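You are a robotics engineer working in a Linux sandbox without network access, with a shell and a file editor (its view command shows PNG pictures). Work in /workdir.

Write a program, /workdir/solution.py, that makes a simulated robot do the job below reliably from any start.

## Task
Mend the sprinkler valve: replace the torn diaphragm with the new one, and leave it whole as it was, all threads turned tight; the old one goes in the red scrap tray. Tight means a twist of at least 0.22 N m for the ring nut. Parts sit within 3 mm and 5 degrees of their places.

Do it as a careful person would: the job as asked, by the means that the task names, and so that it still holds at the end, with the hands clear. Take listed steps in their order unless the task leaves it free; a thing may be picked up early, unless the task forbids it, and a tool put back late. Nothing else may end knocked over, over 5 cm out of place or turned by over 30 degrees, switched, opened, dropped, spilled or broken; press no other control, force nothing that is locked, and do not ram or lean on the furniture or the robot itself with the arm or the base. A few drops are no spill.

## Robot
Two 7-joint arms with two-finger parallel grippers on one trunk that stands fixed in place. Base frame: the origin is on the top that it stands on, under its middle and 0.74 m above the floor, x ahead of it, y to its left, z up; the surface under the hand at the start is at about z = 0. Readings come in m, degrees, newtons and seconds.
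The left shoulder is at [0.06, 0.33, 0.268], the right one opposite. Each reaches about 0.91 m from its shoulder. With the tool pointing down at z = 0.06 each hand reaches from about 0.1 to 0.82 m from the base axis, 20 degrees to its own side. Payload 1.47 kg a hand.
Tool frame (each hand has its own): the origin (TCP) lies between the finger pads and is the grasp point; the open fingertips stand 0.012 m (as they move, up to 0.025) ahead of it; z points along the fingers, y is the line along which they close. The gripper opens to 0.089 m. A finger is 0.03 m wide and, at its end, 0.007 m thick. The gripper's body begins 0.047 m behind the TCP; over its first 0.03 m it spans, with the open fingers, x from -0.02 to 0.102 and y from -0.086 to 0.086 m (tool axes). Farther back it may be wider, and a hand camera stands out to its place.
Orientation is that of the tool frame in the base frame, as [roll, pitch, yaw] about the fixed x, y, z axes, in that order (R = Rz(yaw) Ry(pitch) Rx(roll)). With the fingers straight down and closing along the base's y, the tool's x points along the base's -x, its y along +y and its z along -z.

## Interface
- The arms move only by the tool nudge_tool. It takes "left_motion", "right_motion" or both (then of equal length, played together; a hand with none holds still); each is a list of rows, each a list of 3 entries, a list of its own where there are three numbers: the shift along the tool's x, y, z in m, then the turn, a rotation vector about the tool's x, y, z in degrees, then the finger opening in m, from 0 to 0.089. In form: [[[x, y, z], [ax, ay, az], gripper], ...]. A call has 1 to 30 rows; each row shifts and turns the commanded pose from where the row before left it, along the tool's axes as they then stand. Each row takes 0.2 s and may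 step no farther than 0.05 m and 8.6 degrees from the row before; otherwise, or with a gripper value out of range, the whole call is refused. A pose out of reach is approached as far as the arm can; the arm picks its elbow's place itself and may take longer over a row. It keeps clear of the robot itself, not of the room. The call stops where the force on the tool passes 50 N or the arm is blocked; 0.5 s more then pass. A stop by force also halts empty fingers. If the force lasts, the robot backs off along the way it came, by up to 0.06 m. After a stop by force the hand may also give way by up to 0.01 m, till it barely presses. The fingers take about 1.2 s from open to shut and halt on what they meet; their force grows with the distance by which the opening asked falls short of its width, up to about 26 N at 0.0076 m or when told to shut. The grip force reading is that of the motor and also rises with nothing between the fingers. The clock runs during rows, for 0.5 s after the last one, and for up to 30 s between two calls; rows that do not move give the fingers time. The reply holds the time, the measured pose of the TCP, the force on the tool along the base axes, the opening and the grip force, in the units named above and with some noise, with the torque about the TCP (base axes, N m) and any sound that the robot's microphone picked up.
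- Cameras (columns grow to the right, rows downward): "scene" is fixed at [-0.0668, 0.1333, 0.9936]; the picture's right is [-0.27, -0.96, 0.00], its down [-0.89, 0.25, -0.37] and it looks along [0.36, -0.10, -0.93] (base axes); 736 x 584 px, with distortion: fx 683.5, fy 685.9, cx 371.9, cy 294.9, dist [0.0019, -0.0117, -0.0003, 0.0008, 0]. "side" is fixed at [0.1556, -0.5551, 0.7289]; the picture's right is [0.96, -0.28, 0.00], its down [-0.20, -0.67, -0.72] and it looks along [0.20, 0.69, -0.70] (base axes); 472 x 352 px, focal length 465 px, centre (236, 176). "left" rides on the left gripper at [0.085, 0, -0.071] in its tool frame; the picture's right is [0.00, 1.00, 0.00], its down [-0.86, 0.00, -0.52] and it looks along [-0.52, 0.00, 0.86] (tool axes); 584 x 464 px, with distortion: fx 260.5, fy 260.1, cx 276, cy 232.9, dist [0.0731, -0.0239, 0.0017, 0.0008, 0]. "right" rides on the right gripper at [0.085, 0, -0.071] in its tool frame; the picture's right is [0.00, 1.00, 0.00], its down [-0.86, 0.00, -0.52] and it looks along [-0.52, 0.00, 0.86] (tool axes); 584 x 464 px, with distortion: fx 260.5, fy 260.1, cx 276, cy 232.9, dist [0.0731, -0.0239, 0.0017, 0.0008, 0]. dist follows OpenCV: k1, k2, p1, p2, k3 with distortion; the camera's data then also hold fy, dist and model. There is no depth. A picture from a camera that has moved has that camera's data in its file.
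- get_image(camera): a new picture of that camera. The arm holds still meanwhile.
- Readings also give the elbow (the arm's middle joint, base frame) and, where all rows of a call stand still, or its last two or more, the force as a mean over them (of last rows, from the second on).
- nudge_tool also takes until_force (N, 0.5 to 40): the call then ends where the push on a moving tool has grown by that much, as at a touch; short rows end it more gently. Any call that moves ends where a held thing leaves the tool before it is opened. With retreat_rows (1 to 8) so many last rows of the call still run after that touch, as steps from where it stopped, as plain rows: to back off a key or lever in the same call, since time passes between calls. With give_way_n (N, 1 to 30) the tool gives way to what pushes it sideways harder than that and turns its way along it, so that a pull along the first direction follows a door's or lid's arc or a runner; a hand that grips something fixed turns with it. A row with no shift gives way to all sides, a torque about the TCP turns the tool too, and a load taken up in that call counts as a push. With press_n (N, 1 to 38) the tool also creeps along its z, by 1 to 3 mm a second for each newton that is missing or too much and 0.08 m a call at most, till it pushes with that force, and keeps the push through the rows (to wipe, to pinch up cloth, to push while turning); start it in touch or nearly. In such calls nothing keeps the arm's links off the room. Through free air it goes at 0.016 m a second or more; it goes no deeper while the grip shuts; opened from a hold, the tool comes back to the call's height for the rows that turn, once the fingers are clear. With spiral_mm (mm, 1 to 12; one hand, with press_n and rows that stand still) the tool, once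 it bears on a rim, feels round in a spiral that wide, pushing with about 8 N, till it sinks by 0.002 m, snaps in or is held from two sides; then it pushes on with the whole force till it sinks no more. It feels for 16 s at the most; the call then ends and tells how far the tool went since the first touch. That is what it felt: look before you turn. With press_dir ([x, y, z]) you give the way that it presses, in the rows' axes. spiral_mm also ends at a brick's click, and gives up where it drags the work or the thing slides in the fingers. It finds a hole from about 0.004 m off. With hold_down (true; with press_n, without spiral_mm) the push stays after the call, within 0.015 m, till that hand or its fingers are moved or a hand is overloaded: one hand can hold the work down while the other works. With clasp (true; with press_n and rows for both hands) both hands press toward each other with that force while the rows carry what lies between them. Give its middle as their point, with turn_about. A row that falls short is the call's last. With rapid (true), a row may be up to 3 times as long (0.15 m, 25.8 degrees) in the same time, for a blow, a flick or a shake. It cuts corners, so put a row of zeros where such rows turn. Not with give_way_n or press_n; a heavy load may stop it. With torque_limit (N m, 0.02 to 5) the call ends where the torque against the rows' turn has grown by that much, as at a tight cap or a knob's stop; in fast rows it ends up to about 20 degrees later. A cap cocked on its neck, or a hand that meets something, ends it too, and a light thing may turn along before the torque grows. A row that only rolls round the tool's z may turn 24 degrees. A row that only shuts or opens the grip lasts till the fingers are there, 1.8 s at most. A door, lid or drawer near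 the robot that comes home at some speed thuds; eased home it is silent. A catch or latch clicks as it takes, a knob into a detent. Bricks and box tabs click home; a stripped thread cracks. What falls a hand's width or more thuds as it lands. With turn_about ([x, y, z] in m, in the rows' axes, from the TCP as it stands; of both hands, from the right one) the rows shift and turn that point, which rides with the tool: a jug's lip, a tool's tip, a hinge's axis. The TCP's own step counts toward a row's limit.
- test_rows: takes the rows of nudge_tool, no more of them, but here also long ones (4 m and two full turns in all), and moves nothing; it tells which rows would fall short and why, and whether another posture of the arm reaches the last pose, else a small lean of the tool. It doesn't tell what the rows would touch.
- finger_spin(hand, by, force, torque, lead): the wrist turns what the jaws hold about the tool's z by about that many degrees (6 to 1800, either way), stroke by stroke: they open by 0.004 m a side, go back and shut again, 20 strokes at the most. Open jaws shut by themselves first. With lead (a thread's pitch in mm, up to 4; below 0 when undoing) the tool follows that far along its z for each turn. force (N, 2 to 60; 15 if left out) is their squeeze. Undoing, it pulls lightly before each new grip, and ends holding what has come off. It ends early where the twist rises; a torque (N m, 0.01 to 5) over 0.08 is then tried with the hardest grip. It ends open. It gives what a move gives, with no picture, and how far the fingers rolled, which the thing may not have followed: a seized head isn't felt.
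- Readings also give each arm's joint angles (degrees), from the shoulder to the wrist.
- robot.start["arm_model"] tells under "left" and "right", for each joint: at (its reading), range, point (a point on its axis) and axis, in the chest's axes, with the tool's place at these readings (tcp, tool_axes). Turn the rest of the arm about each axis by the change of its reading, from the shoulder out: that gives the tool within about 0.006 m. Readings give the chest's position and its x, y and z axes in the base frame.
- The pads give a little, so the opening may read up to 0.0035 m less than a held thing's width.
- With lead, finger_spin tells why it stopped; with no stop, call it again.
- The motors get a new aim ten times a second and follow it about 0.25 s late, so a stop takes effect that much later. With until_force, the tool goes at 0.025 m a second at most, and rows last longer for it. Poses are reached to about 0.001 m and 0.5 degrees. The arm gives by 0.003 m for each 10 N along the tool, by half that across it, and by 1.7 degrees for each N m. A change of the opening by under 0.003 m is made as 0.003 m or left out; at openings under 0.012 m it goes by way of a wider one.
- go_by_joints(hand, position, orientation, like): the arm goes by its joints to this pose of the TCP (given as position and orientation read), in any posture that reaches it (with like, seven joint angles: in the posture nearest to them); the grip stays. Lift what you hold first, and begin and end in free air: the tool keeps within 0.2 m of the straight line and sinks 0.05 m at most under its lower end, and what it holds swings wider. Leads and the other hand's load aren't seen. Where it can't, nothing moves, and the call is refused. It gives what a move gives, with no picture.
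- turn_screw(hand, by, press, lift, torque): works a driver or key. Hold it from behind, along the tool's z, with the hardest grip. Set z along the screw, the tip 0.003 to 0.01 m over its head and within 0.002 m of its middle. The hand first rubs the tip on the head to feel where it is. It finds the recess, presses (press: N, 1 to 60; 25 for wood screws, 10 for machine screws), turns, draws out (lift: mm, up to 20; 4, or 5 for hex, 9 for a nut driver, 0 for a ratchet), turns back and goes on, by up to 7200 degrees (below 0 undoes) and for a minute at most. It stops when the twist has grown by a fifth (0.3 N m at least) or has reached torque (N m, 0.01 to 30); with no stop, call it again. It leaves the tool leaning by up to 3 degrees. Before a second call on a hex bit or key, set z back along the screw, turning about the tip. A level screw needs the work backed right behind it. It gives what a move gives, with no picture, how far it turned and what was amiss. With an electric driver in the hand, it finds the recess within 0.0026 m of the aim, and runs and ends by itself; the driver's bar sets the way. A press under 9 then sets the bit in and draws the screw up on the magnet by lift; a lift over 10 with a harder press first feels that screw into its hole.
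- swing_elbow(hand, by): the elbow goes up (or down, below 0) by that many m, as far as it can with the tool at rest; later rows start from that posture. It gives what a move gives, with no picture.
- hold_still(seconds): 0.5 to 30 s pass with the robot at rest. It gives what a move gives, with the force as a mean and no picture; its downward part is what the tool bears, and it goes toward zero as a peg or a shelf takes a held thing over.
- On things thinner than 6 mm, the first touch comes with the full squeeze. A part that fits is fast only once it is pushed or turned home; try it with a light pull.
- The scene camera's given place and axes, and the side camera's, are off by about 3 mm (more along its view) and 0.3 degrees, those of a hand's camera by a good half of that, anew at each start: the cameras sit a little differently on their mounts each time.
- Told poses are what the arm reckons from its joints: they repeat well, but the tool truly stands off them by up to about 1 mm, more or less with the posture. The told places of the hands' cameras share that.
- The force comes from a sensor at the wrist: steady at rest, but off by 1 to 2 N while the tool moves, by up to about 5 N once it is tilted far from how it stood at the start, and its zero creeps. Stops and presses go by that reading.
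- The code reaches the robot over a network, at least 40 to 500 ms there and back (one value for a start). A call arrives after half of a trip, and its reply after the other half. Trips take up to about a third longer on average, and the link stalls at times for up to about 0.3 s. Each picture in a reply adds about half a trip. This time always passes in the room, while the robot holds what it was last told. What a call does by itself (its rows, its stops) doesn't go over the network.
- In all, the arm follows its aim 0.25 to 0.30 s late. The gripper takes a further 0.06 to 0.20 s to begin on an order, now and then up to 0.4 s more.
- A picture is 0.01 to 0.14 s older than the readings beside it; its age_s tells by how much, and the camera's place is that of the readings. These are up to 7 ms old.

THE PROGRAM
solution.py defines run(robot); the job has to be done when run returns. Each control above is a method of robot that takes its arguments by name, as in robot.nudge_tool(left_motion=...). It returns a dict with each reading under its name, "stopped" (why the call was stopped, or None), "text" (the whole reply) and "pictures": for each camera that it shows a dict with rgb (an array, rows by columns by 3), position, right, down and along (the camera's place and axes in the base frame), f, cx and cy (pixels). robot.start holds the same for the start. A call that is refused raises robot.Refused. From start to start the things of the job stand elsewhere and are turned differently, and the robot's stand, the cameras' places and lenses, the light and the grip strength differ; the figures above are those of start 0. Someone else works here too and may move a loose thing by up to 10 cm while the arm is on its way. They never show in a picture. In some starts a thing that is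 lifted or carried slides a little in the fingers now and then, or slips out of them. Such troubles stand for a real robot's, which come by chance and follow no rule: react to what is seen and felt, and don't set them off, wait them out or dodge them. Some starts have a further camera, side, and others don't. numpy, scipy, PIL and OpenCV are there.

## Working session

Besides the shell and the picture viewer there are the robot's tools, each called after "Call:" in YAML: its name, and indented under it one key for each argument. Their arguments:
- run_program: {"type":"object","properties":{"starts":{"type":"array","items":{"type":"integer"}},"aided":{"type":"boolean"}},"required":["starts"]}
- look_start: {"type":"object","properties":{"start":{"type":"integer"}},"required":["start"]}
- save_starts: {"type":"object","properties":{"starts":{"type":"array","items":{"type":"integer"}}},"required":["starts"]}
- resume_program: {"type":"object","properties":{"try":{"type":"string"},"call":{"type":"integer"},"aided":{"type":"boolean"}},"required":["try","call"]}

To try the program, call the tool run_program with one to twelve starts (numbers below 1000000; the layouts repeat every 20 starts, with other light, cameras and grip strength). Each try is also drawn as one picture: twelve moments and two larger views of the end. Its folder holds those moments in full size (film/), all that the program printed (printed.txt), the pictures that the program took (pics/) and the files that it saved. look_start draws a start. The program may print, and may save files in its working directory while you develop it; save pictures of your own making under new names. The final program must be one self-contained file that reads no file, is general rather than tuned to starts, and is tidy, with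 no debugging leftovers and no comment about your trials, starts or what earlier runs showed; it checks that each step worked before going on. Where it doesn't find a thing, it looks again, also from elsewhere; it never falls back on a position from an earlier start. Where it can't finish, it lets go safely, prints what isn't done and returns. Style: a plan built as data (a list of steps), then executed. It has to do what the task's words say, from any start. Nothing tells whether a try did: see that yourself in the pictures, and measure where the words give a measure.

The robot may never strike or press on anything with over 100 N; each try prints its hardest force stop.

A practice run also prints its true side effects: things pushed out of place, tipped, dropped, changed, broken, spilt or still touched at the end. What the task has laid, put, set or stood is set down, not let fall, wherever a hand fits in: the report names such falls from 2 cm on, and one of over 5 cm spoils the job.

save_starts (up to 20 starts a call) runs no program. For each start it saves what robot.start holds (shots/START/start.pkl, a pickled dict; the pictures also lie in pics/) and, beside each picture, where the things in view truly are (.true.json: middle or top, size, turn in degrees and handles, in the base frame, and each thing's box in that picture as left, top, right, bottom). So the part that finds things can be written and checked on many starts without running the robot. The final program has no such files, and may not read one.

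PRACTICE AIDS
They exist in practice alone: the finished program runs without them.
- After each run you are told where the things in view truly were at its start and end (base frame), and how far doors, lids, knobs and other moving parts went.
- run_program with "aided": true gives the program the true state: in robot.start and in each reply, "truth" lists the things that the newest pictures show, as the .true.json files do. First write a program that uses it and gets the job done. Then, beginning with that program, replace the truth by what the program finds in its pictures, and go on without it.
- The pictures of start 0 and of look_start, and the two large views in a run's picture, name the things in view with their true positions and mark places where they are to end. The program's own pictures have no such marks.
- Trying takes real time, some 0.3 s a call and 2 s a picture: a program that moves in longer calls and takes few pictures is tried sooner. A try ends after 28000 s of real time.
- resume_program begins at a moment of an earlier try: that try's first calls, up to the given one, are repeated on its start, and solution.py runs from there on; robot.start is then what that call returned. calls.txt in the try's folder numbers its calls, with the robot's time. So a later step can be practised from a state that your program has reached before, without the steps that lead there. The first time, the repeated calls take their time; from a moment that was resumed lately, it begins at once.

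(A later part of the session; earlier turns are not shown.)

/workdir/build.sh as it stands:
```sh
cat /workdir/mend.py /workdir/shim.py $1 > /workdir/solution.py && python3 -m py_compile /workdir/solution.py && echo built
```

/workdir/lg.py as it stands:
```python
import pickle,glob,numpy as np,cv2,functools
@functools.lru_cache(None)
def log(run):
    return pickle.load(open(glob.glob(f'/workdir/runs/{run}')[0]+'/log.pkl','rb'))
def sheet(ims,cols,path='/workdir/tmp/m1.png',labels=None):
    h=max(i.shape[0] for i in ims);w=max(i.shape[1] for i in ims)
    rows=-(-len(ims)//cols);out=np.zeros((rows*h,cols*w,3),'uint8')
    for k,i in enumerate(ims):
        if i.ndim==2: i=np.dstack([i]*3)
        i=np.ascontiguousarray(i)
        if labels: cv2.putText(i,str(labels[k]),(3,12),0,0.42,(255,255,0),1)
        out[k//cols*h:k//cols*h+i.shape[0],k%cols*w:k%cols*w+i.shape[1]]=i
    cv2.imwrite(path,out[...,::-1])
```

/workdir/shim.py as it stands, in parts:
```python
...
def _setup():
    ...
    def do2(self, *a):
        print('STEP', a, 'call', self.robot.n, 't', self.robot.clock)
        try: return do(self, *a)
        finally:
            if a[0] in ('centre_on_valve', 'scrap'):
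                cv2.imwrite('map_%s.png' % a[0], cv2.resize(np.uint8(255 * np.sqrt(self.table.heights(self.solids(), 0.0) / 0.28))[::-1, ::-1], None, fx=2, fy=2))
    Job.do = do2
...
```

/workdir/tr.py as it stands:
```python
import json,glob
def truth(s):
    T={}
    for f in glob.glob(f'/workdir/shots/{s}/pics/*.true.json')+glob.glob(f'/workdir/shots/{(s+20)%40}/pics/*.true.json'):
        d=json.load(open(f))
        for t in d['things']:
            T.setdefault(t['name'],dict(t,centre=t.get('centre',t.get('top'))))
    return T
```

```bash
cd /workdir; sed -n 720,1124p mend.py
```

```text
            tips = tips * FLAT + (0.003 + dip + np.min(corners_of(part.solids())[:, 2])) * UP
            tips += 0.015 * forward * FLAT * (lean == RIGHTING_LEANS[0])
        else:
            tips += max(0.0, 0.003 + dip - part.grip.tips) * UP
        return Pose(tips - fingertip(part.grip.width) * down, heading, lean)

    def put_pose(self, place, heading):
        """The pose that sets the load down at a place: upright, unless the hand would have to lean too far."""
        hand = self.hand
        righting = hand.pose.lean in RIGHTING_LEANS
        pose = Pose(0, heading, min(hand.upright_lean(), RIGHTING_LEANS[1]) if righting else hand.pose.lean)
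        depth = np.min(hand.points(hand.width) @ pose.axes()[2])
        return pose._replace(place=place - pose.axes() @ hand.load_foot * FLAT - (depth - 0.0002) * UP)

    # Taking and putting

    def take(self, part):
        """Get a part into the fingers and lift it a little."""
        if self.hand.load is part:
            return
        if part.lost:
            self.seek(part)
        goal = self.reach_into_valve(part) if part.seated else self.reach_for(part)
        hand = self.hand
        if not hand.grip(part):
            if hand.width < 0.002:
                part.misses.append(part.place)
            hand.set_opening(part.grip.opening)
            hand.follow([goal.raised(0.05)], step=0.01)
            part.seated, part.lost, part.fallen = False, True, True
            raise Retry("the fingers did not close on it")
        hand.take_up(part)
        hand.follow([hand.pose.raised(0.015)], step=0.005)

    def reach_into_valve(self, part):
        self.use(self.main)
        hand = self.hand
        goal = self.approach([self.grip_pose(part, np.clip(hand.pose.heading, *self.stroke))], 0.02, part.grip.opening)
        if not goal:
            raise Retry("the hand cannot get over the valve")
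        if hand.follow([goal], step=0.003, until_force=6):
            raise Retry("the fingers did not get down around it")
        return goal

    def grips(self, part):
        """The poses from which the hand could take a part on the table, the best first."""
        hand = self.hand
        leans = [(0, 0), (20, 0), (-20, 0), (0, BOARD_TOP), (32, 0), (-32, 0)]
        if part.lying:
            along = azimuth(-part.axes[:, 2])
            choices = [(RIGHTING_LEANS[0], 0, hand.headings(part.place, along, 360))]
            choices += [(lean, rise, hand.headings(part.place, along, 180)) for lean, rise in leans]
        else:
            headings = hand.headings(part.place, part.heading)
            choices = [(lean, rise, headings) for lean, rise in leans]
        for lean, rise, headings in choices:
            goals = [self.grip_pose(part, heading, lean).raised(rise) for heading in headings]
            yield from self.with_room(goals, part.grip.opening, part)

    def reach_for(self, part):
        """Bring the open fingers down around a part on the table, looking again on the way."""
        for hand in sorted(self.hands, key=lambda hand: hand is not self.hand):
            self.use(hand)
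            goal = self.approach(self.grips(part), 0.05, part.grip.opening)
            if goal:
                break
        else:
            self.use(self.main)
            part.lost = True
            raise Retry("no hand can get at it")
        expected, lying = part.place, part.lying
        if not self.spot(part, hand.view()) or part.lying != lying or np.linalg.norm(part.place - expected) > 0.006:
            raise Retry("it is not where it was")
        goal = goal._replace(place=goal.place + part.place - expected)
        blocked = hand.follow([goal.at(hand.pose.place[2]), goal], step=0.004, until_force=6)
        quality, place, _ = hand.view().fit(part.shape, part.place, part.axes)
        if blocked or quality < 0.3 or np.linalg.norm(place - part.place) > 0.004:
            hand.follow([goal.raised(0.05)], step=0.01)
            part.fallen = True
            self.spot(part, hand.view())
            raise Retry("it is not between the fingers")
        if not goal.lean and not lying:
            self.centre_in_fingers(part, goal)
        return goal

    def centre_in_fingers(self, part, goal):
        """Where there is room, squeeze the part once crosswise, which brings it to the middle of the pads."""
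        hand = self.hand
        for angle in sorted((90, -90), key=lambda angle: angle * (goal.heading - hand.outward(goal.place))):
            sweep = between(goal, goal._replace(heading=goal.heading + angle), 1.0, 10.0)
            if len(self.with_room(sweep, part.grip.opening, part)) == len(sweep) and hand.reaches(sweep[-1:]):
                hand.roll_to(sweep[-1])
                if hand.grip(part):
                    part.place = part.place + hand.axes[:, 1] * FLAT * (hand.axes[:, 1] @ (hand.place - part.place))
                hand.set_opening(part.grip.opening)
                hand.roll_to(goal)
                return

    def let_go(self, rise=0.045):
        """Open the fingers on a part that has been set down, and rise from it."""
        hand, part = self.hand, self.hand.load
        hand.set_opening(part.grip.opening)
        axes, hand.load = hand.load_pose()[1], None
        part.axes = turn("z", azimuth(axes[:, 0])) if axes[2, 2] > 0.5 else axes
        hand.follow([hand.pose.raised(rise)], step=0.015)

    def free_spots(self, part):
        """Places with room for the part, within easy reach, those near the valve first."""
        radius = np.abs(corners_of(part.shape)[:, 0]).max()
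        heights = self.heights(0.0)
        room, headroom = depth_inside(heights == 0) - radius, depth_inside(heights < 0.07)
        usable = (room > 0.02) & (GRID[..., 0] > 0.1) & (distance_from(np.zeros(3)) > 0.15)
        for hand in self.hands:
            distance = distance_from(SHOULDERS[hand.name])
            usable &= (distance > 0.26) & (distance < 0.64) if hand in (self.main, self.hand) else distance > 0.2
        cost = distance_from(self.valve.place) - 4 * np.minimum(room, 0.05) - 2 * np.minimum(headroom, 0.14)
        cost[~usable] = np.inf
        while np.isfinite(cost.min()):
            place = GRID[np.unravel_index(np.argmin(cost), cost.shape)]
            cost[distance_from(place) < 0.03] = np.inf
            yield place

    def put_poses(self, part):
        """Poses that set the load on a free spot. What stays lying is laid so that it can be stood up from there."""
        hand = self.hand
        for place in self.free_spots(part):
            goals = [self.put_pose(place, heading) for heading in hand.headings(place)]
            if (goals[0].axes() @ hand.load_axes)[2, 2] < 0.5:
                goals = [goal for goal in goals if self.can_right(part, goal)]
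            yield from self.with_room(goals, part.grip.opening)[:3]

    def can_right(self, part, goal):
        hand = self.hand
        laid = replace(part, place=goal.place + goal.axes() @ hand.load_foot, axes=goal.axes() @ hand.load_axes)
        along = azimuth(-laid.axes[:, 2])
        grips = [self.grip_pose(laid, heading, RIGHTING_LEANS[0]).raised(0.002)
                 for heading in hand.headings(laid.place, along, 360) if abs(heading - hand.outward(laid.place)) < 60]
        return any(hand.reaches([grip.raised(0.1), grip]) for grip in self.with_room(grips, part.grip.opening))

    def put_down(self, part):
        """Set the held part on a free spot of the table."""
        hand = self.hand
        goal = self.approach(self.put_poses(part), 0.02, part.grip.opening)
        if not goal:
            raise GiveUp("there is no free spot for it")
        if hand.lower(goal) > 0.013:
            self.table.bare &= distance_from(goal.place) > 0.04
            self.table.top = self.table.top & (distance_from(goal.place) > 0.04)
            raise Retry("something is in the way on the table")
        part.place, part.heading, part.fallen = hand.load_pose()[0] * FLAT, goal.heading, part.lying
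        self.let_go()
        if not self.spot(part, hand.view()):
            part.fallen = True
            raise Retry("it does not stand where it was put")

    # The steps of the plan

    def survey(self):
        """Find the valve, the tray and the new diaphragm, map the table, and choose the hand for the work."""
        def overviews():
            yield View(self.robot.start["pictures"]["scene"])
            for hand in self.hands:
                self.rest(hand)
            yield self.scene()
            for hand in self.hands:
                for x, y, twist in ((0.28, 0.12, 120), (0.28, -0.1, 120), (0.3, -0.1, 20), (0.2, -0.1, -70)):
                    place = np.array([x, y * hand.side, 0.38])
                    route = [Pose(place, hand.outward(place) - hand.side * twist)]
                    if hand.reaches(route):
                        hand.follow(route)
                        yield hand.view()
                self.rest(hand)

        wanted = [self.valve, self.tray, self.things["new diaphragm"]]
        for count, view in enumerate(overviews(), 1):
            for thing in wanted:
                if thing.lost:
                    self.spot(thing, view)
            self.table.add(view, ROBOT + self.solids())
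            if count > 1 and not any(thing.lost for thing in wanted):
                break
        else:
            raise GiveUp("the valve, the tray and the new diaphragm were not all found")
        self.put_valve_at(self.valve.place)

        def ease(hand):
            distances = [np.linalg.norm(thing.place - SHOULDERS[hand.name]) for thing in wanted]
            valve, tray, new = (min(distance - 0.2, 0.75 - distance) for distance in distances)
            return min(valve, tray, max(new, 0.025))

        self.main = self.hand = max(self.hands, key=ease)
        for hand in self.hands:
            if count > 2:
                self.rest(hand)

    def centre_on_valve(self):
        """Look at the valve from two sides, feel its axis by gripping the nut, and calibrate the camera on it."""
        hand, nut = self.hand, self.nut
        outward = hand.outward(nut.place)
        for low, high in ((-112, 112), (-135, 45), (-45, 135), (-70, 70), (-135, -15), (15, 135)):
            sweep = [self.grip_pose(nut, outward + twist) for twist in np.linspace(low, high, 16)]
            if (len(self.with_room([pose.raised(0.02) for pose in sweep], 0.089, nut)) == len(sweep)
                    and hand.reaches([sweep[-1].at(hand.place[2]), sweep[-1], sweep[0]])):
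                break
        else:
            raise GiveUp("there is no room to turn the nut")
        self.stroke = first, last = outward + low, outward + high
        sightings = []
        for heading in (last, first):
            if not self.approach([self.grip_pose(nut, heading)], 0.085, 0.08):
                raise Retry("the hand cannot get over the valve")
            view = hand.view()
            quality, place, _ = view.fit(VALVE_TOP, self.valve.place, reach=0.022)
            if quality < 0.45:
                raise Retry("the valve does not show clearly")
            sightings.append((place[:2], hand.axes[:2, :2]))
            self.table.add(view, ROBOT + self.solids())
        equations = np.vstack([np.hstack([np.eye(2), axes]) for _, axes in sightings])
        axis = np.linalg.solve(equations, np.concatenate([place for place, _ in sightings]))[:2]
        self.put_valve_at(np.append(axis, 0.0))
        touches = []
        for heading in (first + 90, first):
            goal = self.grip_pose(nut, heading)
            hand.roll_to(goal.at(hand.pose.place[2]))
            if hand.follow([goal], step=0.004, until_force=6) or not hand.grip(nut):
                hand.set_opening(0.08)
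                raise Retry("the fingers did not close on the nut")
            touches.append((hand.axes[:2, 1], hand.axes[:2, 1] @ hand.place[:2]))
            hand.set_opening(nut.grip.opening)
        axis = np.linalg.solve(*map(np.array, zip(*touches)))
        self.put_valve_at(np.append(axis, 0.0))
        hand.camera_shift[:2] += np.mean([axes.T @ (axis - place) for place, axes in sightings], axis=0)

    def turn_nut(self, start, end, limit):
        """One stroke on the nut, following its thread. Tells whether the twist reached the limit."""
        hand, nut = self.hand, self.nut
        hand.set_opening(nut.grip.opening)
        hand.roll_to(self.grip_pose(nut, start))
        if not hand.grip(nut):
            hand.set_opening(nut.grip.opening)
            raise Retry("the fingers did not close on the nut")
        goal = self.grip_pose(nut, end).raised(PITCH * (end - start) / 360)
        limited = hand.follow([goal], torque_limit=limit)
        height = nut.place[2] + PITCH * (hand.pose.heading - start) / 360
        nut.place = self.valve.place + np.clip(height, NUT_TIGHT_AT, nut.seat) * UP
        return limited

    def unscrew(self, nut):
        """Turn the nut stroke by stroke until it follows a light pull."""
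        hand, (first, last) = self.hand, self.stroke
        if not nut.seated:
            return
        if hand.place[2] > 0.12:
            self.reach_into_valve(nut)
        for _ in range(math.ceil(MOST_TURNING / (last - first))):
            self.turn_nut(first, last, 1.5)
            start, weight = hand.pose, hand.force[2]
            held = hand.follow([start.raised(0.004)], step=0.001, until_force=6) or hand.force[2] < weight - 3
            if not held and not hand.follow([start.raised(0.016)], step=0.002, until_force=6):
                nut.place = hand.place - (nut.grip.tips + fingertip(nut.grip.width)) * UP
                hand.take_up(nut)
                return
            hand.follow([start], step=0.002, until_force=20)
        raise GiveUp("the nut does not come off")

    def set_aside(self, part):
        self.take(part)
        self.put_down(part)

    def scrap(self, part):
        """Set a part down in the tray."""
        tray = self.tray
        if part.lost:
            self.seek(part)
            if part.place[2] < 0.03 and np.all(abs(tray.axes.T @ (part.place - tray.place))[:2] < [0.042, 0.032]):
                return
        self.take(part)
        hand = self.hand
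        if tray.lost:
            self.seek(tray)
        middle = tray.place + TRAY_FLOOR * UP
        goals = [self.put_pose(middle, heading) for heading in hand.headings(middle)]
        goal = self.approach(self.with_room(goals, part.grip.opening, tray), 0.07, part.grip.opening)
        if not goal:
            self.put_down(part)
            self.use(next(other for other in self.hands if other is not hand))
            raise Retry("this hand cannot reach the tray")
        if not self.spot(tray, hand.view()) or np.linalg.norm((tray.place - middle) * FLAT) > 0.015:
            raise Retry("the tray is not where it was")
        middle = tray.place + TRAY_FLOOR * UP
        goal = self.put_pose(middle, goal.heading)
        hand.follow([goal.raised(0.04)], step=0.02)
        gap = hand.lower(goal)
        if gap > 0.013 or hand.view().share("red", middle, 0.028) < 0.8:
            hand.follow([goal.raised(0.07)], step=0.01)
            self.spot(tray, hand.view())
            raise Retry("it did not come down inside the tray")
        part.place = hand.load_pose()[0] - gap * UP
        self.let_go()
        if hand.view().fit(part.shape, part.place, part.axes)[0] < 0.4:
            part.lost = part.fallen = True
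            raise Retry("it does not show in the tray")

    def insert(self, part):
        """Put a part in its seat on the valve."""
        self.take(part)
        if self.hand is not self.main or self.hand.pose.lean or part.lying:
            self.put_down(part)
            self.use(self.main)
            raise Retry("it has to be taken anew, straight and by the main hand")
        hand, seat = self.hand, self.valve.place + part.seat * UP
        as_it_was = hand.pose.heading - azimuth(hand.load_pose()[1][:, 0]) * (part is self.things["bonnet"])
        goal = self.approach([self.put_pose(seat, np.clip(as_it_was, *self.stroke))], 0.02, part.grip.opening)
        if not goal:
            raise Retry("the hand cannot get over the valve")
        gap = hand.lower(goal)
        if not -0.005 < gap < 0.0025 and not (0 < gap < 0.013 and hand.feel_in()):
            hand.follow([goal.raised(0.04)], step=0.005)
            self.put_down(part)
            raise Retry("it did not sink into its seat")
        part.place, part.seated, part.fallen = seat, True, False
        self.let_go(0.0 if part is self.nut else 0.045)

    def screw_on(self, nut):
        """Set the nut on its thread and turn it until the wrist feels that it is tight."""
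        if not nut.seated or nut.place[2] > nut.seat - 0.0005:
            self.insert(nut)
        first, last = self.stroke
        for _ in range(math.ceil(MOST_TURNING / (last - first))):
            if self.turn_nut(last, first, 0.25) and self.nut_is_tight():
                if nut.place[2] < NUT_TIGHT_AT + PITCH:
                    return
                break
        self.unscrew(nut)
        self.put_down(nut)
        raise Retry("the nut did not run down its thread")

    def nut_is_tight(self):
        hand = self.hand
        hand.set_opening(self.nut.grip.opening)
        hand.roll_to(self.grip_pose(self.nut, np.mean(self.stroke)))
        reply = hand.read(self.robot.finger_spin(hand=hand.name, by=60, force=25, lead=1000 * PITCH, torque=TIGHT))
        hand.find_aim([hand.pose])
        hand.opening = min(hand.width, 0.089)
        return "rose to the torque" in reply["text"]

    def withdraw(self):
        """Take the hand away, and see that the valve is whole."""
        hand = self.hand
        hand.set_opening(0.08)
        hand.follow([self.grip_pose(self.nut, hand.pose.heading).raised(0.085)], step=0.02)
        quality, place, _ = hand.view().fit(VALVE_TOP, self.valve.place)
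        hand.follow([hand.pose.at(0.3)])
        if quality < 0.45 or np.linalg.norm(place - self.valve.place) > 0.003:
            raise GiveUp("the closed valve does not look as it did")

    def let_go_safely(self):
        """Set down whatever is held, open the fingers and rise clear."""
        for _ in range(3):
            try:
                if self.hand.load:
                    self.put_down(self.hand.load)
            except (Retry, GiveUp, self.robot.Refused):
                continue
        try:
            if self.hand.load:
                self.hand.lower(self.hand.pose.at(0.03))
                self.let_go()
            self.hand.set_opening(max(self.hand.opening, min(self.hand.width + 0.015, 0.089)))
            self.hand.follow([self.hand.pose.at(max(0.3, self.hand.place[2]))])
        except (Retry, self.robot.Refused) as trouble:
            print(f"The hand could not be taken clear: {trouble}")

    def note_fall(self, part):
        """What slips right over the valve is likely to be in its seat, so it is felt for there first."""
        if np.linalg.norm(part.place - self.valve.place) < 0.006:
            part.place, part.seated, part.lost = self.valve.place + part.seat * UP, True, False

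    def do(self, action, name):
        for _ in range(ATTEMPTS):
            try:
                return getattr(self, action)(*([self.things[name]] if name else []))
            except Retry as trouble:
                reason = trouble
                if isinstance(trouble, Slipped):
                    self.note_fall(self.things[name])
                print(f"{describe(action, name)}: {reason}; trying again")
        raise GiveUp(reason)


def describe(action, name):
    return f"{action.replace('_', ' ')} {name or ''}".strip()


def run(robot):
    job = Job(robot)
    for index, step in enumerate(PLAN):
        try:
            job.do(*step)
        except (GiveUp, robot.Refused) as trouble:
            job.let_go_safely()
            print(f"Stopped at '{describe(*step)}': {trouble}.")
            print("Not done: " + ", ".join(describe(*rest) for rest in PLAN[index:]) + ".")
            return
    print("The valve is mended and tight, and the torn diaphragm is in the scrap tray.")
```

```bash
cd /workdir; cat t14.py; cat tt.sh; cat ed.py; ls runs | tail -5
```

```text
import pickle,sys,time,numpy as np
from mend import *
from lg import sheet
from tr import truth
class R:
    Refused=KeyError
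ims=[]
for s in range(20):
    r=R(); r.start=pickle.load(open(f'shots/{s}/start.pkl','rb')); j=Job(r); v=View(r.start['pictures']['scene']); t=time.time()
    W=[j.valve,j.tray,j.things['new diaphragm']]
    ok=[j.spot(x,v) for x in W]; j.put_valve_at(j.valve.place)
    j.main=j.hand=j.hands[s%20 in(10,12)]
    S=[]
    for n in('ring nut','bonnet','spring'):
        p=j.things[n]; j.hand.load=p; pl=next(j.free_spots(p)); p.place=pl; p.seated=False; j.hand.load=None; S.append(pl[:2].round(2).tolist())
    print(s,ok,[round(h.pose.heading) for h in j.hands],S,round(time.time()-t,1))
    ims.append(np.uint8(255*np.sqrt(j.table.heights(j.solids(),0.0)/.28))[::-1,::-1])
sheet(ims,5)
#!/bin/sh
# tt.sh RUN 'from-regex' nlines : short trace
sed -n "/$2/,\$p" runs/$1/trace.txt | sed -E "s/\('rap tray[^)]*\)//; s/stopped in row ([0-9]+).*/STOP \1/; s/j4,7 //; s/\{'until_force': ([0-9]+)\}/uf\1/; s/\{'torque_limit': ([0-9.]+)\}/tl\1/; s/^ +/ /; s/, \[0.0, 0.0, 1.0\]//g; s/, /,/g" | cut -c1-${4:-170} | head -$3
class Ed:
    def __init__(s,p='mend.py'): s.p=p; s.s=open(p).read()
    def rep(s,a,b,n=1):
        assert s.s.count(a)==n,(s.s.count(a),a)
        s.s=s.s.replace(a,b)
    def span(s,a,b,new):
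        assert s.s.count(a)==1,(s.s.count(a),a)
        i=s.s.index(a); j=s.s.index(b,i); s.s=s.s[:i]+new+s.s[j:]
    def save(s): open(s.p,'w').write(s.s)
017_start12
017_start17
017_start3
017_start4
017_start7
```

```bash
cd /workdir; sed -i 's/j.table.heights(j.solids(),0.0)/j.heights(0.0)/' t14.py; sed -i 's/self.table.heights(self.solids(), 0.0)/self.heights(0.0)/' shim.py; python3 t14.py && sh build.sh
```

```text
0 [True, True, True] [-180, 180] [[0.33, -0.1], [0.33, 0.34], [0.42, -0.06]] 2.4
1 [True, True, True] [-180, 180] [[0.12, -0.14], [0.2, -0.18], [0.13, 0.08]] 3.2
2 [True, True, True] [-180, 180] [[0.22, 0.1], [0.26, 0.0], [0.32, 0.32]] 1.9
3 [True, True, True] [-180, 180] [[0.23, -0.1], [0.32, -0.15], [0.2, -0.04]] 1.6
4 [True, True, True] [-180, 180] [[0.32, 0.28], [0.34, 0.18], [0.33, 0.1]] 2.0
5 [True, True, True] [-180, 180] [[0.22, 0.09], [0.26, -0.01], [0.32, 0.32]] 2.2
6 [True, True, True] [-180, 179] [[0.18, 0.1], [0.33, 0.34], [0.25, -0.01]] 3.0
7 [True, True, True] [180, 180] [[0.3, -0.11], [0.33, 0.36], [0.13, 0.08]] 2.3
8 [True, True, True] [-179, 180] [[0.32, 0.29], [0.12, -0.14], [0.33, 0.19]] 3.6
9 [True, True, True] [-180, 180] [[0.15, 0.08], [0.38, 0.3], [0.38, 0.04]] 3.3
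10 [True, True, True] [-180, 180] [[0.11, 0.13], [0.32, -0.03], [0.26, -0.01]] 1.6
11 [True, True, True] [-179, 180] [[0.16, 0.09], [0.32, 0.28], [0.18, -0.01]] 2.3
12 [True, True, True] [180, 180] [[0.1, 0.13], [0.34, 0.24], [0.33, 0.07]] 2.6
13 [True, True, True] [-180, 180] [[0.22, 0.1], [0.28, -0.01], [0.27, 0.18]] 2.1
14 [True, True, True] [-180, 179] [[0.2, 0.02], [0.33, 0.34], [0.2, 0.11]] 2.9
15 [True, True, True] [-180, 180] [[0.33, 0.27], [0.34, 0.12], [0.34, 0.04]] 2.5
16 [True, True, True] [-180, 180] [[0.18, 0.1], [0.22, 0.0], [0.34, -0.08]] 2.2
17 [True, True, True] [-180, 180] [[0.14, -0.14], [0.37, -0.23], [0.2, -0.11]] 1.4
18 [True, True, True] [-180, 180] [[0.17, -0.14], [0.35, -0.07], [0.34, 0.11]] 1.6
19 [True, True, True] [-180, 180] [[0.16, 0.09], [0.31, -0.17], [0.18, 0.0]] 2.7
built
```

Call:
run_program:
  starts: [1,3,7,17]
  aided: true

```text
start 1: the program ran to its end; ended at 469 s after 226 calls; force stops 0; side effects: none; picture: runs/018_start1/film.png
truly, at the start (base frame, m): new diaphragm middle [0.081, -0.055, 0.014], turned 25.0 degrees; valve bonnet middle [0.23, 0.02, 0.107], turned -90.0 degrees; ring nut middle [0.23, 0.02, 0.082], turned -90.0 degrees; red scrap tray top [0.29, -0.25, 0.004], turned -90.0 degrees; leaflet middle [0.461, 0.127, 0.133], turned -91.0 degrees; red scrap tray middle [0.29, -0.25, 0.013], turned -90.0 degrees
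truly, at the end (base frame, m): new diaphragm middle [0.23, 0.02, 0.084], turned 18.0 degrees; valve bonnet middle [0.23, 0.02, 0.107], turned -91.0 degrees; ring nut middle [0.23, 0.02, 0.082], turned 76.0 degrees; torn diaphragm middle [0.29, -0.25, 0.018], turned -89.0 degrees; red scrap tray top [0.29, -0.25, 0.004], turned -90.0 degrees; leaflet middle [0.461, 0.127, 0.133], turned -91.0 degrees; red scrap tray middle [0.29, -0.25, 0.013], turned -90.0 degrees
insert new diaphragm: the arm did not get where it was sent; trying again
insert new diaphragm: it has to be taken anew, straight and by the main hand; trying again
The valve is mended and tight, and the torn diaphragm is in the scrap tray.

start 3: the program ran to its end; ended at 409 s after 235 calls; force stops 0; side effects: none; picture: runs/018_start3/film.png
truly, at the start (base frame, m): new diaphragm middle [0.126, -0.197, 0.014], turned 17.0 degrees; valve bonnet middle [0.23, 0.12, 0.107], turned -90.0 degrees; ring nut middle [0.23, 0.12, 0.082], turned -90.0 degrees; red scrap tray top [0.127, 0.087, 0.004], turned -96.0 degrees; leaflet middle [0.464, 0.17, 0.133], turned -94.0 degrees; red scrap tray middle [0.127, 0.087, 0.013], turned -96.0 degrees
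truly, at the end (base frame, m): new diaphragm middle [0.23, 0.12, 0.084], turned 17.0 degrees; valve bonnet middle [0.23, 0.12, 0.107], turned -90.0 degrees; ring nut middle [0.23, 0.12, 0.082], turned 76.0 degrees; torn diaphragm middle [0.125, 0.088, 0.018], turned 0.0 degrees; red scrap tray top [0.127, 0.086, 0.004], turned -96.0 degrees; red scrap tray middle [0.127, 0.086, 0.013], turned -96.0 degrees; leaflet middle [0.464, 0.17, 0.133], turned -94.0 degrees
insert new diaphragm: it has to be taken anew, straight and by the main hand; trying again
the left tool went since the first touch: [-0.0016, 0.0012, 0.0]
chest position: [-0.0, 0.0001, 0.268]
chest axes: [[1.0, 0.0, 0.0], [0.0, 1.0, 0.0], [0.0, 0.0, 1.0]]
stopped in row 2 (left hand): it sank and bears again, or is held from two sides; the commanded pose is now the measured one
The valve is mended and tight, and the torn diaphragm is in the scrap tray.

start 7: the program ran to its end; ended at 463 s after 233 calls; force stops 0; side effects: none; picture: runs/018_start7/film.png
truly, at the start (base frame, m): new diaphragm middle [0.245, -0.023, 0.014], turned -110.0 degrees; valve bonnet middle [0.23, 0.17, 0.107], turned -90.0 degrees; ring nut middle [0.23, 0.17, 0.082], turned -90.0 degrees; red scrap tray top [0.114, -0.119, 0.004], turned -9.0 degrees; leaflet middle [0.475, 0.085, 0.133], turned -73.0 degrees
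truly, at the end (base frame, m): new diaphragm middle [0.23, 0.17, 0.084], turned -111.0 degrees; valve bonnet middle [0.23, 0.171, 0.107], turned -92.0 degrees; ring nut middle [0.23, 0.17, 0.082], turned -81.0 degrees; torn diaphragm middle [0.116, -0.118, 0.018], turned -89.0 degrees; red scrap tray top [0.114, -0.12, 0.004], turned -9.0 degrees; leaflet middle [0.475, 0.085, 0.133], turned -73.0 degrees; red scrap tray middle [0.114, -0.12, 0.013], turned -9.0 degrees
screw on ring nut: it did not sink into its seat; trying again
The valve is mended and tight, and the torn diaphragm is in the scrap tray.

start 17: the program ran to its end; ended at 247 s after 134 calls; force stops 0; side effects: none; picture: runs/018_start17/film.png
truly, at the start (base frame, m): new diaphragm middle [0.061, -0.209, 0.014], turned 3.0 degrees; valve bonnet middle [0.18, 0.07, 0.107], turned -90.0 degrees; ring nut middle [0.18, 0.07, 0.082], turned -90.0 degrees; red scrap tray top [0.24, -0.2, 0.004], turned -90.0 degrees; leaflet middle [0.391, 0.101, 0.133], turned -96.0 degrees; red scrap tray middle [0.24, -0.2, 0.013], turned -90.0 degrees
truly, at the end (base frame, m): new diaphragm middle [0.061, -0.209, 0.014], turned 3.0 degrees; valve bonnet middle [0.268, 0.12, 0.032], turned 46.0 degrees; ring nut middle [0.137, -0.14, 0.01], turned 75.0 degrees; red scrap tray middle [0.24, -0.2, 0.013], turned -90.0 degrees; leaflet middle [0.391, 0.101, 0.133], turned -96.0 degrees
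insert new diaphragm: it is not where it was; trying again
insert new diaphragm: the arm did not get where it was sent; trying again
insert new diaphragm: the arm did not get where it was sent; trying again
insert new diaphragm: the arm did not get where it was sent; trying again
insert new diaphragm: the arm did not get where it was sent; trying again
insert new diaphragm: the arm did not get where it was sent; trying again
insert new diaphragm: the arm did not get where it was sent; trying again
insert new diaphragm: the arm did not get where it was sent; trying again
insert new diaphragm: the arm did not get where it was sent; trying again
insert new diaphragm: the arm did not get where it was sent; trying again
insert new diaphragm: the arm did not get where it was sent; trying again
insert new diaphragm: the arm did not get where it was sent; trying again
The hand could not be taken clear: the arm did not get where it was sent
Stopped at 'insert new diaphragm': the arm did not get where it was sent.
Not done: insert new diaphragm, insert spring, insert bonnet, screw on ring nut, withdraw.
```

```bash
cd /workdir; cp mend.py old_mend_018.py; sh tt.sh 018_start17 "STEP ('insert', 'new" 50 230
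```

```text
STEP ('insert','new diaphragm') call 91 t 210.4
 #92 test left hand would fall short: row 5,6,7,8,9,10,11,12,13,14,15,16,17,18,19,20 (row 5: the arm would meet the other arm; short by 0.006 m and 2.0 degrees; no c
 #93 test left hand would fall short: row 7,8,9,10,11,12,13,14,15,16,17,18,19,20,21 (row 7: the arm would meet the other arm; short by 0.008 m and 2.0 degrees; no cle
 #94 test left hand would fall short: row 16,17,18,19 (row 16: the arm would meet the other arm; short by 0.042 m and 0.0 degrees; no clear posture reaches the last pose from he
 #95 test left hand would fall short: row 11,12,13,14,15,16,17 (row 11: the arm would meet the other arm; short by 0.008 m and 8.0 degrees; no clear posture reaches the last 
 #96 test left hand would fall short: row 12,13,14,15,16,17 (row 12: the arm would meet the other arm; short by 0.008 m and 7.0 degrees; no clear posture reaches the last pose
 #97 test left hand would fall short: row 19,20,21,22 (row 19: the arm would meet the other arm; short by 0.022 m and 0.0 degrees; no clear posture reaches the last pose from he
 #98 test left hand would fall short: row 11,12,13,14,15,16,17,18 (row 11: the arm would meet the other arm; short by 0.008 m and 6.0 degrees; no clear posture reaches the l
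 #99 test left hand would fall short: row 13,14,15,16,17,18 (row 13: the arm would meet the other arm; short by 0.013 m and 12.0 degrees; no clear posture reaches the last pos
 #100 test left hand would fall short: row 15,16,17,18 (row 15: the arm would meet the other arm; short by 0.01 m and 0.0 degrees; no clear posture reaches the last pose from her
 #101 test left hand would fall short: row 12,13,14,15,16,17,18,19,20,21,22 (row 12: the arm would meet the other arm; short by 0.006 m and 3.0 degrees; no clear posture r
 #102 test left hand would fall short: row 11,12,13,14,15,16 (row 11: the arm would meet the other arm; short by 0.006 m and 5.0 degrees; no clear posture reaches the last pose
 #103 test left hand would fall short: row 18,19,20 (row 18: the arm would meet the other arm; short by 0.079 m and 0.0 degrees; no clear posture reaches the last pose from here; 
 #104 test left hand would fall short: row 5,6,7,8,9,10,11,12,13,14,15,16,17,18,19,20 (row 5: the arm would meet the other arm; short by 0.011 m and 3.0 degrees; anot
 #105 test left hand would fall short: row 7,8,9,10,11,12,13,14,15,16,17,18,19,20,21 (row 7: the arm would meet the other arm; short by 0.012 m and 3.0 degrees; anothe
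 #106 test left hand would fall short: row 16,17,18,19 (row 16: the arm would meet the other arm; short by 0.041 m and 0.0 degrees; another posture of the arm reaches the last po
 #107 test left hand would fall short: row 13,14,15,16,17 (row 13: the arm would meet the other arm; short by 0.035 m and 10.0 degrees; another posture of the arm reaches the la
 #109 t223 l 27r  p[0.0783,-0.2035,0.0926] w0.0258 F[0.0,-0.2,-0.2] Tz0.00 [122,91]  
 approach ('left',[0.0783,-0.2031,0.0374],42,130,20)
 #110 pic left [('iaphragm',[0.061,-0.209,0.014],0),('e bonnet',[0.268,0.12,0.032],0),('ring nut',[0.137,-0.14,0.01],0),]
 search blue [('0.93',[0.062,-0.208,0.0])]
 spot ('new diaphragm',True,[0.0618,-0.2082,0.0])
insert new diaphragm: it is not where it was; trying again
 #112 t226 l 9r  p[0.077,-0.2045,0.0925] w0.0258 F[0.2,0.0,0.1] Tz0.00 [121,96]  
insert new diaphragm: the arm did not get where it was sent; trying again
 #114 t228 l 9r  p[0.0771,-0.2045,0.0925] w0.0258 F[0.2,0.0,0.0] Tz0.00 [121,96]  
insert new diaphragm: the arm did not get where it was sent; trying again
 #116 t230 l 9r  p[0.0771,-0.2045,0.0925] w0.0258 F[0.3,-0.1,0.0] Tz0.00 [121,96]  
insert new diaphragm: the arm did not get where it was sent; trying again
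 #118 t232 l 9r  p[0.0771,-0.2045,0.0925] w0.0258 F[0.1,-0.1,0.3] Tz0.00 [121,96]  
insert new diaphragm: the arm did not get where it was sent; trying again
 #120 t233 l 9r  p[0.0771,-0.2045,0.0925] w0.0258 F[0.2,0.0,0.1] Tz0.00 [121,96]  
insert new diaphragm: the arm did not get where it was sent; trying again
 #122 t235 l 9r  p[0.0771,-0.2045,0.0925] w0.0258 F[0.2,0.0,0.2] Tz0.00 [121,96]  
insert new diaphragm: the arm did not get where it was sent; trying again
 #124 t237 l 9r  p[0.0771,-0.2045,0.0925] w0.0258 F[0.1,-0.2,0.1] Tz0.00 [121,96]  
insert new diaphragm: the arm did not get where it was sent; trying again
 #126 t239 l 9r  p[0.0771,-0.2045,0.0925] w0.0258 F[0.3,0.0,0.3] Tz0.00 [121,96]  
insert new diaphragm: the arm did not get where it was sent; trying again
 #128 t241 l 9r  p[0.0771,-0.2045,0.0925] w0.0258 F[0.0,0.0,0.2] Tz0.01 [121,96]  
insert new diaphragm: the arm did not get where it was sent; trying again
 #130 t243 l 9r  p[0.0771,-0.2045,0.0925] w0.0258 F[0.3,0.1,0.1] Tz0.01 [121,96]  
insert new diaphragm: the arm did not get where it was sent; trying again
 #132 t245 l 9r  p[0.0771,-0.2045,0.0925] w0.0258 F[0.2,-0.1,0.2] Tz0.00 [121,96]  
insert new diaphragm: the arm did not get where it was sent; trying again
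 #133 t246 l 1r  p[0.0771,-0.2045,0.0924] w0.0410 F[0.2,-0.1,0.2] Tz0.00 [121,96]  
 #134 t247 l 6r  p[0.0771,-0.2045,0.0924] w0.0410 F[0.2,0.0,0.3] Tz0.00 [121,96]  
The hand could not be taken clear: the arm did not get where it was sent
Stopped at 'insert new diaphragm': the arm did not get where it was sent.
Not done: insert new diaphragm,insert spring,insert bonnet,screw on ring nut,withdraw.
```

```bash
cd /workdir; sh tt.sh 018_start1 "STEP ('insert', 'new" 45 230
```

```text
STEP ('insert','new diaphragm') call 91 t 210.1
 #93 t218 l 30r  p[0.0847,-0.0655,0.092] w0.0260 F[0.1,-0.3,-0.4] Tz0.00 [122,47]  
 approach ('left',[0.0841,-0.0664,0.0374],-69,17,20)
 #94 pic left [('iaphragm',[0.081,-0.055,0.014],0),('e bonnet',[0.204,-0.172,0.032],0),('ring nut',[0.125,-0.141,0.01],0),]
 search blue [('0.89',[0.082,-0.057,0.0])]
 spot ('new diaphragm',True,[0.0819,-0.0567,0.0])
 #95 t222 l 15r uf6 p[0.0851,-0.0638,0.0367] w0.0260 F[0.1,-0.3,-0.2] Tz0.00 [123,48]  
 #96 pic left [('iaphragm',[0.081,-0.055,0.014],0),('e bonnet',[0.204,-0.172,0.032],0),('ring nut',[0.125,-0.141,0.01],0),]
 fit Q0.55 [0.0826,-0.058,0.0] shift [0.7,-1.3,0.0]
 #97 t224 l 1r  p[0.0852,-0.0638,0.0369] w0.0084 F[-0.1,-0.2,-0.1] Tz-0.01 [123,48]  
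 #98 t225 l 3r  p[0.0851,-0.0636,0.052] w0.0084 F[-0.1,0.0,-0.6] Tz-0.01 [123,48]  
 #99 test left hand would fall short: row 19,20,21,22 (row 19: the arm would meet the robot's body; short by 0.008 m and 7.0 degrees; another posture of the arm reaches the last
 #100 test left hand would fall short: row 16,17 (row 16: the arm would meet the robot's body; short by 0.023 m and 0.0 degrees; another posture of the arm reaches the last pose)
 #101 test left hand would fall short: row 16,17,18 (row 16: the arm would meet the robot's body; short by 0.006 m and 12.0 degrees; another posture of the arm reaches the last po
 #103 t234 l 30r  p[0.3076,0.0898,0.2393] w0.0084 F[-0.4,-0.1,-0.2] Tz-0.01 [124,58]  
 #104 t239 l 17r  p[0.2943,0.219,0.082] w0.0084 F[0.2,-0.3,-0.2] Tz-0.01 [178,109]  
insert new diaphragm: the arm did not get where it was sent; trying again
 #105 test left hand would fall short: row 2,10,12,13,14,17,20 (row 2: the arm would meet the robot's body; short by 0.02 m and 1.0 degrees; another posture of the arm reaches
 #106 test left hand would fall short: row 2,12,14,15,16,18,21 (row 2: the arm would meet the robot's body; short by 0.019 m and 0.0 degrees; another posture of the arm reache
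 #107 test left hand would fall short: row 13,14,15,16,18,21 (row 13: joint 3,4 at its end (1 is at the shoulder); short by 0.01 m and 0.0 degrees; another posture of the arm 
 #108 test left hand would fall short: row 2,3,5,7 (row 2: the arm would meet the robot's body; short by 0.008 m and 4.0 degrees; another posture of the arm reaches the last pose
 #109 test left hand would fall short: row 2,3,4,6,8 (row 2: the arm would meet the robot's body; short by 0.01 m and 0.0 degrees; another posture of the arm reaches the last po
 #110 test left hand would fall short: row 2,3,4,5,8 (row 2: the arm would meet the robot's body; short by 0.006 m and 4.0 degrees; another posture of the arm reaches the last p
 #111 test left hand would fall short: row 2,3,4,5,6,7,9,11 (row 2: the arm would meet the robot's body; short by 0.006 m and 4.0 degrees; another posture of the arm reaches 
 #112 test left hand would fall short: row 2,3,4,6,7,8,9,10,12 (row 2: the arm would meet the robot's body; short by 0.009 m and 0.0 degrees; another posture of the arm reac
 #113 test left hand would fall short: row 2,3,4,5,7,8,9,12 (row 2: the arm would meet the robot's body; short by 0.004 m and 3.0 degrees; another posture of the arm reaches 
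 #114 test left hand would fall short: row 18,19,20,21 (row 18: the arm would meet the robot's body; short by 0.013 m and 12.0 degrees; another posture of the arm reaches the las
 #115 test left hand would fall short: row 18,19,20,21 (row 18: the arm would meet the robot's body; short by 0.008 m and 8.0 degrees; another posture of the arm reaches the last
 #116 test left hand would fall short: row 18,19,20,21 (row 18: the arm would meet the robot's body; short by 0.008 m and 8.0 degrees; another posture of the arm reaches the last
 #117 test left hand would fall short: row 21,22 (row 21: joint 3 at its end (1 is at the shoulder); short by 0.019 m and 0.0 degrees; no clear posture reaches the last pose from h
 #118 test left hand would fall short: row 20,21,22 (row 20: joint 3 at its end (1 is at the shoulder); short by 0.04 m and 5.0 degrees; no clear posture reaches the last pose fro
 #119 test left hand would fall short: row 18,19,20,21 (row 18: joint 3 at its end (1 is at the shoulder); short by 0.019 m and 4.0 degrees; no clear posture reaches the last pos
 #120 test left hand would fall short: row 17,18 (row 17: the arm is stretched; short by 0.015 m and 0.0 degrees; no clear posture reaches the last pose from here; it does with the
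 #121 test left hand would fall short: row 15,16,17 (row 15: the arm is stretched; short by 0.04 m and 6.0 degrees; no clear posture reaches the last pose from here; it does with 
 #122 test left hand would fall short: row 20,21,22 (row 20: joint 3 at its end (1 is at the shoulder); short by 0.043 m and 10.0 degrees; no clear posture reaches the last pose f
 #123 test left hand would fall short: row 18,19 (row 18: the arm is stretched; short by 0.005 m and 0.0 degrees; no clear posture reaches the last pose from here; it does with the
 #124 test left hand would fall short: row 16,17,18 (row 16: the arm is stretched; short by 0.012 m and 2.0 degrees; no clear posture reaches the last pose from here; it does with
 #125 test left hand would fall short: row 17,18 (row 17: the arm is stretched; short by 0.013 m and 4.0 degrees; no clear posture reaches the last pose from here; it does with the
 #127 t252 l 30r  p[0.3278,-0.0992,0.2087] w0.0084 F[0.0,-0.2,0.1] Tz-0.01 [86,-8]  
 #128 t255 l 8r  p[0.3308,-0.1391,0.0661] w0.0084 F[0.0,-0.1,-0.2] Tz0.00 [86,-26]  
 approach ('left',[0.3338,-0.1396,0.0371],-77,-17,20.0)
 #129 t258 l 15r uf4 p[0.3324,-0.14,0.0371] w0.0084 F[-0.1,0.0,0.5] Tz0.00 [86,-27] STOP 14
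 lower ('gap -0.0','xy err',[-1.4,-0.4],'foot',[5.3,0.0,37.3])
 #130 t260 l 1r  p[0.3324,-0.14,0.0371] w0.0260 F[-0.2,-0.1,-0.2] Tz-0.01 [86,-27]  
 #131 t261 l 3r  p[0.3323,-0.1405,0.0828] w0.0260 F[-0.5,-0.2,-0.1] Tz-0.03 [85,-27]  
```

```bash
cd /workdir; ls runs/018_start17; sed -n 105,116p runs/018_start17/calls.txt | cut -c1-600; grep -n "#9[2-9] \|#10[0-9] " runs/017_start17/trace.txt | cut -c1-220
```

```text
calls.txt
film
film.png
map_centre_on_valve.png
map_scrap.png
pics
printed.txt
solution.py
trace.txt
105 216.0 s test_rows
106 216.4 s test_rows
107 216.8 s test_rows
108 217.1 s test_rows
109 223.4 s nudge_tool
110 223.7 s get_image
111 224.3 s test_rows
112 226.0 s nudge_tool
113 226.3 s test_rows
114 227.8 s nudge_tool
115 228.2 s test_rows
116 229.7 s nudge_tool
116:      #92 t197 l 9r {'until_force': 6} p[0.1801, 0.0698, 0.1092] w0.0255 F[0.0, -0.1, 0.1] Tz0.01 j4,7 [162, -55]  
117:      #93 t199 l 1r  p[0.1801, 0.0698, 0.1092] w0.0084 F[0.1, -0.1, 0.1] Tz0.01 j4,7 [162, -55]  
118:      #94 t201 l 6r  p[0.1794, 0.0703, 0.1393] w0.0084 F[0.0, 0.1, -0.2] Tz0.00 j4,7 [160, -55]  
119:      #96 t202 l 1r  p[0.1793, 0.0698, 0.1437] w0.0084 F[0.2, 0.0, 0.0] Tz0.00 j4,7 [160, -55]  
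120:      #97 t205 l 9r  p[0.2544, -0.2014, 0.143] w0.0084 F[0.1, 0.2, 0.0] Tz0.00 j4,7 [100, -28]  
121:      #98 t206 l 2r  p[0.2541, -0.2011, 0.1131] w0.0084 F[-0.2, 0.1, 0.0] Tz0.00 j4,7 [102, -27]  
123:      #99 pic left [('iaphragm', [0.061, -0.209, 0.014], 0), ('e spring', [0.189, -0.108, 0.013], 0), ('e bonnet', [0.377, 0.52, 0.032], 0), ('ring nut', [0.136, -0.144, 0.01], 0), ('iaphragm', [0.254, -0.201, 0.088]
126:      #100 t210 l 2r  p[0.239, -0.2, 0.0826] w0.0084 F[-0.1, -0.1, 0.0] Tz0.01 j4,7 [105, -25]  
127:      #101 t216 l 23r {'until_force': 4} p[0.2399, -0.2001, 0.0431] w0.0084 F[0.2, 0.2, 0.7] Tz0.00 j4,7 [106, -23] stopped in row 23 (left hand): the force on the tool changed by as much as  
129:      #102 pic left [('iaphragm', [0.061, -0.209, 0.014], 0), ('e spring', [0.189, -0.108, 0.013], 0), ('e bonnet', [0.377, 0.52, 0.032], 0), ('ring nut', [0.136, -0.144, 0.01], 0), ('iaphragm', [0.24, -0.2, 0.018], 
130:      #103 t218 l 1r  p[0.2399, -0.2001, 0.043] w0.0258 F[0.2, 0.0, 0.1] Tz0.00 j4,7 [106, -23]  
131:      #104 t219 l 3r  p[0.2398, -0.2, 0.088] w0.0258 F[-0.1, -0.1, -0.1] Tz0.01 j4,7 [105, -25]  
132:      #105 pic left [('iaphragm', [0.061, -0.209, 0.014], 0), ('e spring', [0.189, -0.108, 0.013], 0), ('e bonnet', [0.377, 0.52, 0.032], 0), ('ring nut', [0.136, -0.144, 0.01], 0), ('iaphragm', [0.24, -0.2, 0.018], 
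135:      #106 test left hand would fall short: row 2, 3, 4 (row 2: the arm would meet the other arm; short by 0.028 m and 23.0 degrees; no clear posture reaches the last pose from here; it 
136:      #107 test left hand would fall short: row 4, 5 (row 4: the arm would meet the other arm; short by 0.087 m and 0.0 degrees; no clear posture reaches the last pose from here; it does
137:      #108 test left hand would fall short: row 3, 4 (row 3: the arm would meet the other arm; short by 0.055 m and 55.0 degrees; no clear posture reaches the last pose from here; it doe
138:      #109 test left hand would fall short: row 4, 5 (row 4: the arm would meet the other arm; short by 0.062 m and 0.0 degrees; no clear posture reaches the last pose from here; it does
```

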